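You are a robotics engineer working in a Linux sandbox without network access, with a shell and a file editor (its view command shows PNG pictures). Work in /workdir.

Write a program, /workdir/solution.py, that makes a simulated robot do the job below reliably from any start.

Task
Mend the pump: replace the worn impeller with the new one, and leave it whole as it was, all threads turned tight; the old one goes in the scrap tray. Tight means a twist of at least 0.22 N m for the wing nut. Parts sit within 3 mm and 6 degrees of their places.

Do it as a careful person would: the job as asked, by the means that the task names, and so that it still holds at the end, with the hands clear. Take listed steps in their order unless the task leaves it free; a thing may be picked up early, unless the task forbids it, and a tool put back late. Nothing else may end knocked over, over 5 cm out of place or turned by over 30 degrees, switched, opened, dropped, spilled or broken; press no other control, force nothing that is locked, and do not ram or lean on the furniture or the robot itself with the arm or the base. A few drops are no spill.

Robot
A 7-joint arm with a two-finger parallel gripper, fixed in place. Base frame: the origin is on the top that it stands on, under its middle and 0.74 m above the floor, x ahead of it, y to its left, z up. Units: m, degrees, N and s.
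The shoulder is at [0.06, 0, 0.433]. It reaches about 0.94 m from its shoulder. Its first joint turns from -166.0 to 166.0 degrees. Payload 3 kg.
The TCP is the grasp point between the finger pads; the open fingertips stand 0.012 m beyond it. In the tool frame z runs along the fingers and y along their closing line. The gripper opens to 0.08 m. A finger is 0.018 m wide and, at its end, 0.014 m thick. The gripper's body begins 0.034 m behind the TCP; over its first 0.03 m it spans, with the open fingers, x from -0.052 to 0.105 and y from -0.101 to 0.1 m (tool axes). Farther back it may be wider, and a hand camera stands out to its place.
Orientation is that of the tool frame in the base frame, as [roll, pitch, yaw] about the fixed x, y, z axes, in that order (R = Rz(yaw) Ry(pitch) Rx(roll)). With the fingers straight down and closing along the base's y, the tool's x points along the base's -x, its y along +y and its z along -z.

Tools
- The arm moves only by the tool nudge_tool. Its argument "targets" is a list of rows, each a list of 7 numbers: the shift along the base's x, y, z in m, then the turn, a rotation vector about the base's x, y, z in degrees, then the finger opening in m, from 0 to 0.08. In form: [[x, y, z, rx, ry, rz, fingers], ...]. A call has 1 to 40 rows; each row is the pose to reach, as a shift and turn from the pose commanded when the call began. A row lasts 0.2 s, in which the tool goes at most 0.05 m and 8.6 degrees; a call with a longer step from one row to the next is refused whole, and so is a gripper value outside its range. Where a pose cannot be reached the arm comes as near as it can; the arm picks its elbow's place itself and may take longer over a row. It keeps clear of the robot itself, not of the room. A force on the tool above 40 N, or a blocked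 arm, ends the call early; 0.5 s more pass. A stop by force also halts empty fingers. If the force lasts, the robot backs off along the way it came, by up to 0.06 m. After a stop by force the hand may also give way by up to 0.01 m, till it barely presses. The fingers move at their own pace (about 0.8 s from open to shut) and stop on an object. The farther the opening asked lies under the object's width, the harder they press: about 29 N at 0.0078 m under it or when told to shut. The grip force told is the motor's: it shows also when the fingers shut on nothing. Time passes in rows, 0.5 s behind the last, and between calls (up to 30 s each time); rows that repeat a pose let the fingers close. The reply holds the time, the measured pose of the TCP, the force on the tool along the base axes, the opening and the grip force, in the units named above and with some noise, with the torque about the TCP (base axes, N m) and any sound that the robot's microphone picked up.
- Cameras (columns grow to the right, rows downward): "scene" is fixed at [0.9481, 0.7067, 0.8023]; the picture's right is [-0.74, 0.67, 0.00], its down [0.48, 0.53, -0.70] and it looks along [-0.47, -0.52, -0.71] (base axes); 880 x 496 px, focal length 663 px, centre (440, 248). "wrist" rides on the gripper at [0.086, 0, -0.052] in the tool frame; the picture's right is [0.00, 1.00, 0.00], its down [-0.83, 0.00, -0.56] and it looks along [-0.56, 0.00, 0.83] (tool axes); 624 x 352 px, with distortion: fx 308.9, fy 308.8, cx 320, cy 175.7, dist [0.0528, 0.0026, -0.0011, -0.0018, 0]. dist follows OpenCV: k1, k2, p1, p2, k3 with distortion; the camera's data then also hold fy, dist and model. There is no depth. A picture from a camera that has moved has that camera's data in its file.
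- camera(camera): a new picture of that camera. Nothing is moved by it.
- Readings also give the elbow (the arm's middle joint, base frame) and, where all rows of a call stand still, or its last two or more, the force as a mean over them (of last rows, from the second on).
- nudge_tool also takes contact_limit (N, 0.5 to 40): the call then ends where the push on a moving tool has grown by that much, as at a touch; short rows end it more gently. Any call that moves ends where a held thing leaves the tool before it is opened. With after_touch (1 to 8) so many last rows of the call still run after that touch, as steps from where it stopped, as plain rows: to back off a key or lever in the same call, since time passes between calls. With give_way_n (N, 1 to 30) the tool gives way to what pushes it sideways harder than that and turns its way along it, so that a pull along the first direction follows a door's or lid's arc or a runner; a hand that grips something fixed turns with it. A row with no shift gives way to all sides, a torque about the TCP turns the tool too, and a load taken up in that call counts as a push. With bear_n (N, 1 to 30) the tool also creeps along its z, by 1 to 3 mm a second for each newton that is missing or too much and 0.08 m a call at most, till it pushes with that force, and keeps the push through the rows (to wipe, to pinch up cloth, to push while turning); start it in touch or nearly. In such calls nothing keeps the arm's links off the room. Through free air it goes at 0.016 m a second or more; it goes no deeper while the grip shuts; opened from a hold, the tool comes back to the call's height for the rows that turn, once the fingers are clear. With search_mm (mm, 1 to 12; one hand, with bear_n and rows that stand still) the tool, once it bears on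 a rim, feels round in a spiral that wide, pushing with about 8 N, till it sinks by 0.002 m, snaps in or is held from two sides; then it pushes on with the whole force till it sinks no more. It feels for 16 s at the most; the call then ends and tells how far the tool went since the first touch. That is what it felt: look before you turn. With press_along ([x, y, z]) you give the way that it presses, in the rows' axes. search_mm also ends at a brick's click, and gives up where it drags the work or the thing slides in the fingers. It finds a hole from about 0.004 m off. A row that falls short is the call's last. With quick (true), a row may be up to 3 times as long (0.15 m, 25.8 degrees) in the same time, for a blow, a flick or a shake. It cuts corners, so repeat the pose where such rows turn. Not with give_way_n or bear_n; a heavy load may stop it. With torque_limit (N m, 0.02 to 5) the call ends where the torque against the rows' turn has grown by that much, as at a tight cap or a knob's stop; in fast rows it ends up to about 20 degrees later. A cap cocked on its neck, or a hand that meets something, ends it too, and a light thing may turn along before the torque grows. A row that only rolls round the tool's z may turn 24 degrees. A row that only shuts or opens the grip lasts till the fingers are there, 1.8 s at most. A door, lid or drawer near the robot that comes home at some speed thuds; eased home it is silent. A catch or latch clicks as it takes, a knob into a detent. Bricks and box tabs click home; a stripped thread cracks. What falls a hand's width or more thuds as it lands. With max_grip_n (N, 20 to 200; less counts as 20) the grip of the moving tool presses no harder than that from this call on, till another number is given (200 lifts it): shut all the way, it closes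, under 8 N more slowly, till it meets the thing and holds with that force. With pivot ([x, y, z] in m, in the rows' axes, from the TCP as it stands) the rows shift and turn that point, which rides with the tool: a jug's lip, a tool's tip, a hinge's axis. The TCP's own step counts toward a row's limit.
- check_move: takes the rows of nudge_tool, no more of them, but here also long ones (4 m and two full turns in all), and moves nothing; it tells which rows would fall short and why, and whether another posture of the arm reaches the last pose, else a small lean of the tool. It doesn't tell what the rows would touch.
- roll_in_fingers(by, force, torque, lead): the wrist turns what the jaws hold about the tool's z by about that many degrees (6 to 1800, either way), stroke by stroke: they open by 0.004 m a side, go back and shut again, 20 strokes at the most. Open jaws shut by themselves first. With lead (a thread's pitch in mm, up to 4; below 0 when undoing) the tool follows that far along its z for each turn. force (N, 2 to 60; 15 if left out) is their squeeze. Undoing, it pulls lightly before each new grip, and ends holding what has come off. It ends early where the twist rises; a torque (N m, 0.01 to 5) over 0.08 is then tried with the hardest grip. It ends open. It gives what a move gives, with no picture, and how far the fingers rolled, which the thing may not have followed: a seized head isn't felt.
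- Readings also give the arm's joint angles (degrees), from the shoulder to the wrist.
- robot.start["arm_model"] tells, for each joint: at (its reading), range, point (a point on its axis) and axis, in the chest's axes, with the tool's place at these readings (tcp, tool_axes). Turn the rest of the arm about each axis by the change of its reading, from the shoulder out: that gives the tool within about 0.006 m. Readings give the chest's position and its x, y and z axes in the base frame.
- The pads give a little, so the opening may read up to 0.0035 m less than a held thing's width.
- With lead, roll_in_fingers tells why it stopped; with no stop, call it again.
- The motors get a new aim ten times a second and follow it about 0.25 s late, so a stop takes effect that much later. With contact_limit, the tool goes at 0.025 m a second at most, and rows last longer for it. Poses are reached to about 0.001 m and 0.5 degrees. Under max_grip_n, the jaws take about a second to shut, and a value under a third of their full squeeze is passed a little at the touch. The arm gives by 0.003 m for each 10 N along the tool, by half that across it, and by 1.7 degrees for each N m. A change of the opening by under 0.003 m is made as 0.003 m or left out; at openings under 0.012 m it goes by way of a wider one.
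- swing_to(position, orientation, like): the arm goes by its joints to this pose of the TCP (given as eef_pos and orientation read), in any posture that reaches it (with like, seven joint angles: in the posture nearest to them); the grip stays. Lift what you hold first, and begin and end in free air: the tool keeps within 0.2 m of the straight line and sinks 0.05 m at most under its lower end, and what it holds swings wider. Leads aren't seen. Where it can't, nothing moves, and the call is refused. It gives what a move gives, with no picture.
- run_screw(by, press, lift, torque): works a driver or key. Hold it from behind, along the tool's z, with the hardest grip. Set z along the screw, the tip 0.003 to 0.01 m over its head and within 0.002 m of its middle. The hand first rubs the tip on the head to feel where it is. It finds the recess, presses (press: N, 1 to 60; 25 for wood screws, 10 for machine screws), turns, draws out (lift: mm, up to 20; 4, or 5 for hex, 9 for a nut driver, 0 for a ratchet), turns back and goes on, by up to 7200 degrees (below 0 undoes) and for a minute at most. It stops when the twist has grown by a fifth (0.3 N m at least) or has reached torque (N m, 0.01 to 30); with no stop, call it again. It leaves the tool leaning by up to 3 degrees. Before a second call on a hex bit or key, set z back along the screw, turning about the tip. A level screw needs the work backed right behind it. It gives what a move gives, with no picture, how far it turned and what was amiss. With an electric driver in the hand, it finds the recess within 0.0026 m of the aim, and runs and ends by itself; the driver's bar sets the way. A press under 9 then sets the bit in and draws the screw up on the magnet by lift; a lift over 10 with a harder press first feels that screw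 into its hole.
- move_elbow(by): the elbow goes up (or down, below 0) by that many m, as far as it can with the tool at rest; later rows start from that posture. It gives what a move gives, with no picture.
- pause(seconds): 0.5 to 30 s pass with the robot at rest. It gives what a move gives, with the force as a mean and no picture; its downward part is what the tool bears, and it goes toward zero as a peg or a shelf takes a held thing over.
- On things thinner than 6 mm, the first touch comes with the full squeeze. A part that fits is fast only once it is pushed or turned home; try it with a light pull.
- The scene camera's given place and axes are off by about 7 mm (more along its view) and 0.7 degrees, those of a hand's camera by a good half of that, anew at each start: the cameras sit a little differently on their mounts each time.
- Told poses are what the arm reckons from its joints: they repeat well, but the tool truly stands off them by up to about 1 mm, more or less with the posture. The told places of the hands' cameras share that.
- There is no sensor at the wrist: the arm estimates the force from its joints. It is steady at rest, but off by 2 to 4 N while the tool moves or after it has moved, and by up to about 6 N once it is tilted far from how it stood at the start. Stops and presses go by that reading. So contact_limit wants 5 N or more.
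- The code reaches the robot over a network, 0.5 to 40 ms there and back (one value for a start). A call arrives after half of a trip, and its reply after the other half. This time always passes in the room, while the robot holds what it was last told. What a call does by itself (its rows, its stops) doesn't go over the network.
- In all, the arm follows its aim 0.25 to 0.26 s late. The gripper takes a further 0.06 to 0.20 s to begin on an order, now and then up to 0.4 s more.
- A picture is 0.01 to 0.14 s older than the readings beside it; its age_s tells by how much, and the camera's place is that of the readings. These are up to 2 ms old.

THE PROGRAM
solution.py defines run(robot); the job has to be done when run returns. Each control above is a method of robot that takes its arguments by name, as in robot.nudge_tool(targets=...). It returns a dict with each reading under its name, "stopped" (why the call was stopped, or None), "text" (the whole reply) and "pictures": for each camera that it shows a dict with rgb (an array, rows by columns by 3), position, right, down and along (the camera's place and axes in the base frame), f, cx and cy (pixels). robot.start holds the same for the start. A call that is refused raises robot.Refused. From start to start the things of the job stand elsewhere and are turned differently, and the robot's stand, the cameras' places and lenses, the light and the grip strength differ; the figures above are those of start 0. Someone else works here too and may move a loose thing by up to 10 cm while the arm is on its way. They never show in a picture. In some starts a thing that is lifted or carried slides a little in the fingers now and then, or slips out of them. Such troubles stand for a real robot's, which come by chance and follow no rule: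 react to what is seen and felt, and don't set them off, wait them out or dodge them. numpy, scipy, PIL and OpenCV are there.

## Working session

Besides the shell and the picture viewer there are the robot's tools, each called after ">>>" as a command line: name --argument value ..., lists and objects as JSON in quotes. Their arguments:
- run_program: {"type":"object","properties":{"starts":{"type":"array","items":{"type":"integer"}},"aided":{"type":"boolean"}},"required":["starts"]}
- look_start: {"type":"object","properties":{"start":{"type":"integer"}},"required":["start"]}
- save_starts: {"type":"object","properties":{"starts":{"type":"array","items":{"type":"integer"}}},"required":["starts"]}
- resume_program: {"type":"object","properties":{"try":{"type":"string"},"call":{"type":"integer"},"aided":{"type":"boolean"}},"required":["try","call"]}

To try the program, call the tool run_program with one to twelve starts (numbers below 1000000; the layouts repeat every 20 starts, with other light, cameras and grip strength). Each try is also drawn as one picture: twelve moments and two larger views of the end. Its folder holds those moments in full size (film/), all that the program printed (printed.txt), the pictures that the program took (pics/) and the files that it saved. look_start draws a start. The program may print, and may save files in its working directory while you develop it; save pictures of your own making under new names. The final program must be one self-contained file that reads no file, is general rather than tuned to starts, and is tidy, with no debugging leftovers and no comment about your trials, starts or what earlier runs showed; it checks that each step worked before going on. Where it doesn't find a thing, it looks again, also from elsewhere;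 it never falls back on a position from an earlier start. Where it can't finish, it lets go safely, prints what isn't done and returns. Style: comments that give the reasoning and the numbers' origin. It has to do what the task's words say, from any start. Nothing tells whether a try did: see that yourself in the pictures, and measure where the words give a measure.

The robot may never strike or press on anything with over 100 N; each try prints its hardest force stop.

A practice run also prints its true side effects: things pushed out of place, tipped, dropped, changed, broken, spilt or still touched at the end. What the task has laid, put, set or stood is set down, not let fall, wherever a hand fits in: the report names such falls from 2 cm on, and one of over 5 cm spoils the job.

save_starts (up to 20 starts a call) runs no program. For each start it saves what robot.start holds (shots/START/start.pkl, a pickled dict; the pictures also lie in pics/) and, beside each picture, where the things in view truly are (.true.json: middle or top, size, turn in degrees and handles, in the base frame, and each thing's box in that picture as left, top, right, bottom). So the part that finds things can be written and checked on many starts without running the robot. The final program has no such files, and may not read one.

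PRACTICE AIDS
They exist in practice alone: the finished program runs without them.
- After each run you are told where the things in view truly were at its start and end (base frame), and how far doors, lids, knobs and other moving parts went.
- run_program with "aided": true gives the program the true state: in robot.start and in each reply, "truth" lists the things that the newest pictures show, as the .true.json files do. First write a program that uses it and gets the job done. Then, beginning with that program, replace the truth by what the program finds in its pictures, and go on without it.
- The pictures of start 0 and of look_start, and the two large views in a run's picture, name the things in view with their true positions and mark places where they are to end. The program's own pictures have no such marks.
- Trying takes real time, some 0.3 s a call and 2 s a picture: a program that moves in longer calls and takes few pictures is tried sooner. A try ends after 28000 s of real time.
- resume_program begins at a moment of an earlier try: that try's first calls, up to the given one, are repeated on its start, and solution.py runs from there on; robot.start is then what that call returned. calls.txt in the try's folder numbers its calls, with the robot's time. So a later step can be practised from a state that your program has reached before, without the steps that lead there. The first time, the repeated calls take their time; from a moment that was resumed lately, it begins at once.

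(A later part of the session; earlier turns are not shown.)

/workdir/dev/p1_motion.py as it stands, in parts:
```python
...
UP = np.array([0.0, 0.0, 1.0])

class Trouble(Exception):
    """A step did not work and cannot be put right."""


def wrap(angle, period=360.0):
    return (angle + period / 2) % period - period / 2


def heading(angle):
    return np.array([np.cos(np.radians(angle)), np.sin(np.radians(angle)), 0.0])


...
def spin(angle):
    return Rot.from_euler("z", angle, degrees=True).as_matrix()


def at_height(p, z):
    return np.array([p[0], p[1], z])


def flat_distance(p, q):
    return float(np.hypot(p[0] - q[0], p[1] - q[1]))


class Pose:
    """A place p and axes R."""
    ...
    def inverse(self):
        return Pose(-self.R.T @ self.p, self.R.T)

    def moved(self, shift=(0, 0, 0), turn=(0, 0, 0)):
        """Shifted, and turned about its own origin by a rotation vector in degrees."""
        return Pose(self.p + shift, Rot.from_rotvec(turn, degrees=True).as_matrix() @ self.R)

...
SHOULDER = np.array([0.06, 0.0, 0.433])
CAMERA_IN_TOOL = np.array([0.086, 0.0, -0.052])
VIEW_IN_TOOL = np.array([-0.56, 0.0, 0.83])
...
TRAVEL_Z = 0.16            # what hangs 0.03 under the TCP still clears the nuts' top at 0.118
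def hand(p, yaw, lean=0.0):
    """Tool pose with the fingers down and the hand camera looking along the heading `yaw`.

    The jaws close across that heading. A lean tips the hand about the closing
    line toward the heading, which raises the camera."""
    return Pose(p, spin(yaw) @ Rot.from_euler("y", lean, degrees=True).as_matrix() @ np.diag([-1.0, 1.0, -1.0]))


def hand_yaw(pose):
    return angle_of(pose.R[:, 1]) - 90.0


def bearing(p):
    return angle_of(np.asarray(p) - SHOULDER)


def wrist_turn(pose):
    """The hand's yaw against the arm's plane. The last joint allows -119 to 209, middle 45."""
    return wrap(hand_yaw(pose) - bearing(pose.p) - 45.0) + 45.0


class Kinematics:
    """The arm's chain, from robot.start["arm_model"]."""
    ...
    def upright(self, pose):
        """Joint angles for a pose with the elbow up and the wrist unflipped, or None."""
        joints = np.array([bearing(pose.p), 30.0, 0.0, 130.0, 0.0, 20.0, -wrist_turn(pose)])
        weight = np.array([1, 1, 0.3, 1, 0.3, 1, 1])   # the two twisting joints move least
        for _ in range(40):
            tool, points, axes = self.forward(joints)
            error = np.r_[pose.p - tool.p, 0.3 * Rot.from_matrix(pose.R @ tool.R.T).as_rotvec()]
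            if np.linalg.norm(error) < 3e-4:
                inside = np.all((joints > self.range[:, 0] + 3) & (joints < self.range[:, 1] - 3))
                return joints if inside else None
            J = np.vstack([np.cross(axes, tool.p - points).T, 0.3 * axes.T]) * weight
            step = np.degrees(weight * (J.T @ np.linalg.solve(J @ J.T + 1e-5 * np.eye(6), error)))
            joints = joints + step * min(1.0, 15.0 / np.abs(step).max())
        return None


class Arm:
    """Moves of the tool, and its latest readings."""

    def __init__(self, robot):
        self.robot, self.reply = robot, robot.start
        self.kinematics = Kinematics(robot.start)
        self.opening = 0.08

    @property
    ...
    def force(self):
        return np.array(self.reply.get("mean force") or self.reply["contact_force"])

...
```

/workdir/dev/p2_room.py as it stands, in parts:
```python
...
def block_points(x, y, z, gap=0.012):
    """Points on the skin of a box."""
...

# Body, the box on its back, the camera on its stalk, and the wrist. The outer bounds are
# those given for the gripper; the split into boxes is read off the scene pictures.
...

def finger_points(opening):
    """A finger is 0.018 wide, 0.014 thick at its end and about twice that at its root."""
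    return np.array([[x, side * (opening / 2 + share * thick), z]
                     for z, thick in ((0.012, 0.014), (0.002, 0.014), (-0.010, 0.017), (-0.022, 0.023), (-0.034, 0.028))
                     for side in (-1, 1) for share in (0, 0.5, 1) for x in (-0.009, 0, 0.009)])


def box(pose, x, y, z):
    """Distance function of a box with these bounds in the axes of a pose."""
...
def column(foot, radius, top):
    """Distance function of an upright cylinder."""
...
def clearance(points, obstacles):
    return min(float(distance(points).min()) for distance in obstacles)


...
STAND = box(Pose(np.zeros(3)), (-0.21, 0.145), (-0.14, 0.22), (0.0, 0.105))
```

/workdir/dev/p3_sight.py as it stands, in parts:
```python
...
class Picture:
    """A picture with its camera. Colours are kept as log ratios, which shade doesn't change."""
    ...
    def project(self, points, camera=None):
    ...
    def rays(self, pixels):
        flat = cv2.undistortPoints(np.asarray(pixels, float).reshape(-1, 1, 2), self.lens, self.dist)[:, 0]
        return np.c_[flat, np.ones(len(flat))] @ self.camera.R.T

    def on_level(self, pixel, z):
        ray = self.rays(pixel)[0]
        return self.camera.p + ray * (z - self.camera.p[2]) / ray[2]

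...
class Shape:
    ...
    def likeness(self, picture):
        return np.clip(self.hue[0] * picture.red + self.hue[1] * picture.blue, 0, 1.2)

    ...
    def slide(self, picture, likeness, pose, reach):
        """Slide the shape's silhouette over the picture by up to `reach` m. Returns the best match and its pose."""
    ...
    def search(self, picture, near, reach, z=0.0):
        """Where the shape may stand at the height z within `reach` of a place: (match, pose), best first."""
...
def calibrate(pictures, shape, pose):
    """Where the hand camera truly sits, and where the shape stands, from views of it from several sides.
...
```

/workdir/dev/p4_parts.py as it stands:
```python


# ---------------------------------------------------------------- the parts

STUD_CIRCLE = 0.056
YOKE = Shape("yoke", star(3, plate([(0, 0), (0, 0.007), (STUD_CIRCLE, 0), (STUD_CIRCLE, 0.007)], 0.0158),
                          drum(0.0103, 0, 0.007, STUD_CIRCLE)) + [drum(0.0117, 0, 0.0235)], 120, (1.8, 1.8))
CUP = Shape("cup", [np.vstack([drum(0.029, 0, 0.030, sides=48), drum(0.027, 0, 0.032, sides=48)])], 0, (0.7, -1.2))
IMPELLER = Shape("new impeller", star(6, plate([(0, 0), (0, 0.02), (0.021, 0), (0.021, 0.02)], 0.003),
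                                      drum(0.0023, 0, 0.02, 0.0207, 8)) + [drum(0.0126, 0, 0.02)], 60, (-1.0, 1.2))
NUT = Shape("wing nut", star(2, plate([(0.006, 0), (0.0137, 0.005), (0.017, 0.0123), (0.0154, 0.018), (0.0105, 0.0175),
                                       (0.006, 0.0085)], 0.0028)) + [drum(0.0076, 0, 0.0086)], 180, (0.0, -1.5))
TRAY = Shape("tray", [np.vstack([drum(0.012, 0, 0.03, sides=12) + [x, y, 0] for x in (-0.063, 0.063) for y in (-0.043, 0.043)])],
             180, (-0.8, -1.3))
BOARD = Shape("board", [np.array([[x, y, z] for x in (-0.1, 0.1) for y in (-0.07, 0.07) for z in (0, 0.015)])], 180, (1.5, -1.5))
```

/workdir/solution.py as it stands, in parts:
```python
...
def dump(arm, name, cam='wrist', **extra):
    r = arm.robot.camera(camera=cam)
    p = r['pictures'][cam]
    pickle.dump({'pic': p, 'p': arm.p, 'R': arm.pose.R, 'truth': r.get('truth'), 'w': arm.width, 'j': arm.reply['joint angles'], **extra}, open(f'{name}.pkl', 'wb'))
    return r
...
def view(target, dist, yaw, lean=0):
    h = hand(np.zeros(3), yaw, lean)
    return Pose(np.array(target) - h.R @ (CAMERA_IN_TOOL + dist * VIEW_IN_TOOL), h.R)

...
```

```bash
cd /workdir; python3 - <<'EOF'
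s=open('dev/p2_room.py').read()
a=s.index("# Body, the box"); b=s.index("def finger_points")
s=s[:a]+'''# The hand in tool axes. Its outer bounds are given; the split into boxes is read off the scene pictures.
HAND_POINTS = np.vstack([
    block_points((-0.022, 0.022), (-0.101, 0.101), (-0.060, -0.034)),         # body
    block_points((-0.032, 0.032), (-0.101, 0.101), (-0.105, -0.060)),
    block_points((-0.052, -0.022), (-0.020, 0.020), (-0.090, -0.034)),        # box on its back
    block_points((0.066, 0.107), (-0.018, 0.018), (-0.080, -0.034)),          # camera
    block_points((0.032, 0.085), (-0.010, 0.010), (-0.115, -0.070)),          # its stalk
    block_points((-0.050, 0.050), (-0.060, 0.060), (-0.200, -0.105), 0.025),  # wrist
    block_points((-0.065, 0.065), (-0.065, 0.065), (-0.340, -0.200), 0.035)])


'''+s[b:]
open('dev/p2_room.py','w').write(s)

s=open('dev/p1_motion.py').read()
s=s.replace('''def hand_yaw(pose):''','''def view(target, distance, yaw, lean=0.0):
    """Tool pose from which the hand camera looks at a point from this distance."""
    R = hand(target, yaw, lean).R
    return Pose(target - R @ (CAMERA_IN_TOOL + distance * VIEW_IN_TOOL), R)


def hand_yaw(pose):''')
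s=s.replace('''def bearing(p):''','''def hand_lean(pose):
    return float(np.degrees(np.arctan2(pose.R[2, 0], -pose.R[2, 2])))


def bearing(p):''')
s=s.replace('''class Trouble(Exception):
    """A step did not work and cannot be put right."""
''','''class Trouble(Exception):
    """A step did not work and cannot be put right."""


class Slipped(Trouble):
    """What the fingers held is gone."""
''')
a=s.index("class Arm:")
s=s[:a]+'''    def reaches(self, pose):
        """Under about -5 degrees at the sixth joint the arm takes to a flipped wrist, and can't reach out again."""
        joints = self.upright(pose)
        return joints is not None and joints[5] > -5 and joints[3] > 35


class Arm:
    """Moves of the tool, and its latest readings."""

    def __init__(self, robot):
        self.robot, self.reply = robot, robot.start
        self.kinematics = Kinematics(robot.start)
        self.opening = 0.08
        self.load = None   # the width of the part that is being carried

    @property
    def pose(self):
        return Pose(self.p, Rot.from_euler("xyz", self.reply["orientation"], degrees=True).as_matrix())

    @property
    def p(self):
        return np.array(self.reply["eef_pos"])

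    @property
    def yaw(self):
        return hand_yaw(self.pose)

    @property
    def width(self):
        return self.reply["width"]

    def call(self, tool, **arguments):
        self.reply = getattr(self.robot, tool)(**arguments)
        if self.load and self.reply["stopped"] and self.width < self.load + 0.002:
            self.reply = dict(self.robot.pause(seconds=0.8), stopped=self.reply["stopped"])
        if self.load and self.width < 0.6 * self.load:
            self.load = None
            raise Slipped("the part slipped out of the fingers")
        return self.reply["stopped"]

    def send(self, rows, **options):
        return self.call("nudge_tool", targets=[[float(v) for v in row] for row in rows], **options)

    def shift(self, by=(0, 0, 0), turn=0.0, step=0.02, turn_step=8.0, rest=0, **options):
        """Shift, and roll about the vertical, from the commanded pose. Returns why it stopped, or None."""
        by = np.array(by, float)
        n = max(1, int(np.ceil(max(np.linalg.norm(by) / step, abs(turn) / turn_step) - 1e-9)))
        n = min(n, 40 - rest)
        rows = [[*(by * k / n), 0, 0, turn * k / n, self.opening] for k in range(1, n + 1)]
        return self.send(rows + rows[-1:] * rest, **options)

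    def roll(self, turn, step=23.0, **options):
        """Roll the upright tool. Only a true roll round its own z is allowed such long rows."""
        try:
            return self.shift(turn=turn, turn_step=step, rest=1, **options)
        except self.robot.Refused:
            return self.shift(turn=turn, rest=1, **options)

    def jaws(self, opening):
        self.opening, self.load = opening, None
        self.shift(max_grip_n=200)

    def follow(self, path, rest=1, **options):
        """Go through these poses, which lie a row's step apart at most."""
        here = self.pose
        for first in range(0, len(path), 38):
            part = path[first:first + 38]
            rows = [[*(q.p - here.p), *Rot.from_matrix(q.R @ here.R.T).as_rotvec(degrees=True), self.opening]
                    for q in part]
            if self.send(rows + rows[-1:] * rest, **options):
                return self.reply["stopped"]
            here = part[-1]
        return None

    def line(self, goal, step=0.03, **options):
        """Straight to a pose by the shortest turn."""
        here = self.pose
        shift, turn = goal.p - here.p, Rot.from_matrix(goal.R @ here.R.T).as_rotvec(degrees=True)
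        n = max(1, int(np.ceil(max(np.linalg.norm(shift) / step, np.linalg.norm(turn) / 8.0))))
        return self.follow([here.moved(shift * k / n, turn * k / n) for k in range(1, n + 1)], **options)

    def miss(self, goal):
        here = self.pose
        return np.linalg.norm(goal.p - here.p), np.degrees(Rot.from_matrix(goal.R @ here.R.T).magnitude())

    def settle(self, goal):
        """Trim out what the joints' friction has left over, as the fits have about 1 mm of play."""
        for _ in range(3):
            distance, angle = self.miss(goal)
            if distance < 0.00045 and angle < 0.5:
                break
            self.line(goal)

    def rise(self, z):
        if self.p[2] < z - 0.004 and self.line(Pose(at_height(self.p, z), self.pose.R), rest=0):
            raise Trouble("the hand was stopped on its way up")

    def arc(self, goal, z):
        """Rows at the height z round the shoulder to above a pose. The hand turns as its last joint allows."""
        ends = [np.array([bearing(q.p), flat_distance(q.p, SHOULDER), max(z, q.p[2]), wrist_turn(q), hand_lean(q)])
                for q in (self.pose, goal)]
        change = ends[1] - ends[0]
        length = np.linalg.norm([np.radians(change[0]) * max(ends[0][1], ends[1][1]), change[1], change[2]])
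        n = max(1, int(np.ceil(max(length / 0.035, np.hypot(change[0] + change[3], change[4]) / 7.5))))
        return [hand(at_height(SHOULDER + r * heading(b), height), b + turn, lean)
                for b, r, height, turn, lean in ends[0] + np.outer(np.arange(1, n + 1) / n, change)]

    def travel(self, goal, z):
        """Up to the height z, across, and straight down to a pose in free air."""
        self.rise(z)
        for _ in range(2):
            path = self.arc(goal, z)
            stopped = self.follow(path, rest=0)
            # Near the base the elbow drifts sideways, and in the end that flips the wrist.
            if abs(self.reply["joint angles"][4]) > 35:
                self.call("move_elbow", by=0.2)
            if stopped or (self.miss(path[-1])[0] < 0.006 and self.miss(path[-1])[1] < 3):
                break
        if stopped or self.line(goal) or self.miss(goal)[0] > 0.006:
            raise Trouble("the arm did not get to its place")

    def bear(self, force, seconds, **options):
        """Creep along the fingers till the tool pushes with this force."""
        self.shift(rest=int(seconds / 0.2) - 1, bear_n=force, **options)
'''
s=s.replace('''        return None


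    def reaches''','''        return None

    def reaches''')
open('dev/p1_motion.py','w').write(s)
EOF
cat > dev/p5_bench.py <<'EOF'


# ---------------------------------------------------------------- the bench

def stereo_points(first, second):
    """Points in space from two pictures that were taken a few centimetres apart."""
    greys = []
    for picture in (first, second):   # local contrast only, as the hand's shadow moves with it
        grey = np.log(cv2.cvtColor(picture.rgb, cv2.COLOR_RGB2GRAY).astype(np.float32) + 10)
        greys.append(np.clip(128 + 200 * (grey - cv2.GaussianBlur(grey, (0, 0), 12)), 0, 255).astype(np.uint8))
    here = cv2.goodFeaturesToTrack(greys[0], 800, 0.02, 5)
    if here is None:
        return np.zeros((0, 3))
    guess = second.project([first.on_level(pixel, 0.07) for pixel in here]).astype(np.float32)[:, None]
    there, tracked, _ = cv2.calcOpticalFlowPyrLK(greys[0], greys[1], here, guess, winSize=(13, 13), maxLevel=2,
                                                 flags=cv2.OPTFLOW_USE_INITIAL_FLOW)
    a, b, base = first.rays(here), second.rays(there), second.camera.p - first.camera.p
    across = np.cross(a, b)
    depth = np.sum(np.cross(base, b) * across, 1) / (np.sum(across * across, 1) + 1e-12)
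    points = first.camera.p + depth[:, None] * a
    met = np.linalg.norm(second.project(points) - there[:, 0], axis=1) < 0.7
    return points[met & (depth > 0.08) & (tracked[:, 0] > 0)]


def leaning_face(points):
    """The placard among points in space: a pose on its foot line with z up its face and y out of it,
    and the stretch of x that was seen. None if no leaning plane holds enough of them."""
    if len(points) < 25:
        return None
    trios = points[np.random.default_rng(0).integers(len(points), size=(600, 3))]
    normals = np.cross(trios[:, 1] - trios[:, 0], trios[:, 2] - trios[:, 0])
    normals /= np.linalg.norm(normals, axis=1)[:, None] + 1e-12
    near = np.abs(normals @ points.T - np.sum(normals * trios[:, 0], 1)[:, None]) < 0.006
    face = points[near[np.argmax(near.sum(1) * (np.abs(np.abs(normals[:, 2]) - 0.45) < 0.3))]]
    for _ in range(3):
        if len(face) < 20:
            return None
        middle = face.mean(0)
        out = np.linalg.svd(face - middle, full_matrices=False)[2][2]
        face = points[np.abs((points - middle) @ out) < 0.007]
    out *= np.sign(out[2])
    along = np.cross(out, UP) / np.hypot(out[0], out[1])
    up = np.cross(along, out)
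    pose = Pose(middle - up * middle[2] / up[2], np.c_[along, out, up])
    return pose, np.percentile(pose.inverse()(face)[:, 0], [1, 99])


class Bench:
    """What stands where, kept up to date by looking, and the hand's ways between those things."""

    def __init__(self, arm):
        self.arm = arm
        self.mount = self.white = None
        self.pump = None        # pose under the shaft, x along the hose barbs, with a stud at -y
        self.clamped = True     # whether the yoke and the nuts have to be reckoned with
        self.furniture = [STAND]
        self.lying = []         # the loose parts that lie on the bench
        self.tray = Part(TRAY)

    def picture(self):
        return Picture(self.arm.robot.camera(camera="wrist")["pictures"]["wrist"], self.mount, self.white)

    def scene(self):
        return Picture(self.arm.robot.camera(camera="scene")["pictures"]["scene"])

    # -- room

    def obstacles(self, without=None):
        things = self.furniture + [part.solid() for part in self.lying if part is not without]
        if self.pump is None:
            return things
        things += [box(self.pump, (-0.1, 0.1), (-0.07, 0.07), (0, 0.016)),        # board
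                   box(self.pump, (-0.052, 0.052), (-0.052, 0.052), (0, 0.026)),  # foot
                   box(self.pump, (-0.087, 0.087), (-0.011, 0.011), (0, 0.046)),  # hose barbs
                   column(self.pump.p, 0.03, 0.118 if self.clamped else 0.093)]
        for angle in STUD_ANGLES:
            spoke = self.pump @ Pose(np.zeros(3), spin(angle))
            stud = spoke([STUD_CIRCLE, 0, 0])
            things += [box(spoke, (-0.04, -0.01), (-0.055, 0.055), (0, 0.061)),   # a side of the flange
                       column(stud, 0.013, 0.061), column(stud, 0.008, 0.094), column(stud, 0.004, 0.112)]
            if self.clamped:
                things += [box(spoke, (0, STUD_CIRCLE), (-0.008, 0.008), (0, 0.101)), column(stud, 0.018, 0.119)]
        return things

    def go(self, goal, low=TRAVEL_Z):
        """To a pose in free air, across at the lowest height from `low` on that leaves the hand room."""
        obstacles = self.obstacles()
        for z in (low, TRAVEL_Z, 0.21, 0.26, 0.31):
            if z >= low and min(room(q, self.arm.opening, obstacles) for q in self.arm.arc(goal, z)[::-2]) > 0.012:
                break
        self.arm.travel(goal, z)

    def look_from_above(self, place, turn=0.0):
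        """A picture from over the placard's top, as nearly straight down as the arm reaches; else None."""
        for lean in (34, 20, 0, -10):
            pose = view(at_height(place, 0), 0.42 / np.cos(np.radians(34 - lean)), bearing(place) + turn, lean)
            if self.arm.kinematics.reaches(pose):
                self.arm.travel(pose, 0.33)
                return self.picture()
        return None

    # -- the first look round

    def pump_in(self, picture, near, reach):
        """The red yoke on its wooden board. Either alone has look-alikes in the room and on the placard."""
        wood, best = BOARD.likeness(picture), (1.15, None)
        for score, yoke in YOKE.search(picture, near, reach, YOKE_SEAT)[:4]:
            for angle in STUD_ANGLES:
                pose = Pose(at_height(yoke.p, 0), spin(yoke.yaw - angle))
                total = score + BOARD.slide(picture, wood, pose, 0.01)[0]
                if total > best[0]:
                    best = (total, pose)
        return best[1]

    def find_pump(self, scene):
        pump = self.pump_in(scene, SHOULDER, 0.75)
        start = bearing(self.arm.p)
        ring = [SHOULDER + 0.38 * heading(b) for b in sorted(range(-100, 101, 40), key=lambda b: abs(b - start))]
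        for place in ([pump.p] if pump else []) + ring:
            picture = self.look_from_above(place)
            pump = picture and self.pump_in(picture, place, 0.3)
            if pump:
                self.white = picture.white
                return pump
            scene = self.scene()
        raise Trouble("the pump is not to be seen")

    def survey(self):
        """Find the pump and the placard, and calibrate the hand camera on the yoke. Returns the close views."""
        self.pump = self.find_pump(Picture(self.arm.robot.start["pictures"]["scene"]))
        out = bearing(self.pump.p)
        # Two stereo pairs from above. The way between them also shows how the camera is rolled.
        above = []
        for side in (-0.08, -0.05, 0.05, 0.08):
            self.arm.travel(view(self.pump.p + side * heading(out + 90), 0.42, out, 34), 0.3)
            above.append(self.picture())
        yoke, _ = YOKE.fit(above, self.pump @ Pose(UP * YOKE_SEAT, spin(STUD_ANGLES[0])))
        # Views from several sides tell the camera's offset from the yoke's.
        close = []
        for turn, lean, further in ((-60, 0, 0.0), (0, 30, 0.0), (60, 0, 0.0), (100, 0, 0.08), (150, 0, 0.0)):
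            self.arm.travel(view(yoke.p + further * heading(out), 0.17, out + turn, lean), 0.17)
            close.append(self.picture())
        self.mount, yoke, share = calibrate(above + close, YOKE, yoke)
        if share < 0.4:
            raise Trouble("the views of the yoke don't agree")
        self.pump = Pose(at_height(yoke.p, 0), spin(yoke.yaw - STUD_ANGLES[0]))

        points = np.vstack([stereo_points(*above[:2]), stereo_points(*above[2:])])
        apart = np.linalg.norm(points[:, :2] - self.pump.p[:2], axis=1) > 0.12
        face = leaning_face(points[apart & (points[:, 2] > 0.012) & (points[:, 2] < 0.25)])
        if face:
            # It is an A3 sheet, 0.42 by 0.297, which may go on past either end of what was seen.
            pose, (low, high) = face
            self.furniture.append(box(pose, (min(low, high - 0.42), max(high, low + 0.42)), (-0.25, 0.003), (-0.2, 0.3)))
        return above, close
EOF
cat >> dev/p2_room.py <<'EOF'


def room(pose, opening, obstacles):
    """The gap between the hand at this pose and the nearest obstacle."""
    return clearance(pose(np.vstack([HAND_POINTS, finger_points(opening)])), obstacles)
EOF
cat >> dev/p4_parts.py <<'EOF'
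STUD_ANGLES = (30.0, 150.0, 270.0)
YOKE_SEAT = 0.093


class Part:
    def __init__(self, shape):
        self.shape, self.pose = shape, None
EOF
cat > dev/hooks.py <<'EOF'


# ================= practice only
import pickle, sys
_log = open('log.txt', 'w')
def log(*a):
    print(*a, file=_log); _log.flush()
_n = [0, 0]
def _where():
    f = sys._getframe(2); names = []
    while f and f.f_code.co_name != 'run' and len(names) < 9:
        if f.f_code.co_name not in ('send', 'follow', '<listcomp>', '<genexpr>', '_call', '_camera'): names.append(f.f_code.co_name)
        f = f.f_back
    return '<'.join(names[:4])
class _Robot:
    def __init__(s, r): s._r = r; s.start = r.start; s.Refused = r.Refused; s.truth = r.start.get('truth'); s.last = r.start
    def __getattr__(s, name):
        def _call(**k):
            try: l = getattr(s._r, name)(**k)
            except s._r.Refused as e:
                log('REFUSED', name, _where(), str(e)[:200]); raise
            _n[0] += 1
            if name == 'camera':
                s.truth = l.get('truth')
                pickle.dump({'pic': l['pictures'][k['camera']], 'p': np.array(s.last['eef_pos']), 'R': Rot.from_euler('xyz', s.last['orientation'], degrees=True).as_matrix(), 'truth': l.get('truth'), 'w': s.last['width'], 'where': _where()}, open('c%04d.pkl' % _n[0], 'wb'))
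                log(_n[0], 'PIC', k['camera'], _where()); return l
            s.last = l
            known = ('time', 'eef_pos', 'orientation', 'contact_force', 'torque', 'width', 'finger_force', 'joint angles', 'elbow', 'chest position', 'chest axes', 'mean force', "joints allow a turn about the tool's z of")
            x = [x[:160] for x in l['text'].split('\n') if x.split(':')[0] not in known and x.strip()]
            H = Pose(l['eef_pos'], Rot.from_euler('xyz', l['orientation'], degrees=True).as_matrix())
            log(_n[0], '%.0fs' % l['time'], _where(), np.round(H.p * 1000, 1).tolist(), 'y%.1f l%.0f' % (wrap(hand_yaw(H)), hand_lean(H)), 'F', np.round(l.get('mean force') or l['contact_force']).astype(int).tolist(), 'T', l['torque'][2], 'w%.1f' % (l['width'] * 1000), 'j', [int(v) for v in l['joint angles'][3:]], {a: b for a, b in k.items() if a not in ('targets', 'max_grip_n')} or '', *x)
            return l
        return _call
_run = run
def run(robot):
    _run(_Robot(robot))
EOF
cat > dev/x_survey.py <<'EOF'


def run(robot):
    bench = Bench(Arm(robot))
    bench.survey()
    print(bench.pump.p, bench.pump.yaw, len(bench.furniture))
EOF
cat dev/p[1-5]_*.py dev/x_survey.py dev/hooks.py > solution.py; python3 -c "import solution"; sed -i 's/p\[1-4\]_/p[1-9]_/' dev/lib.py
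```

```text
(no output)
```

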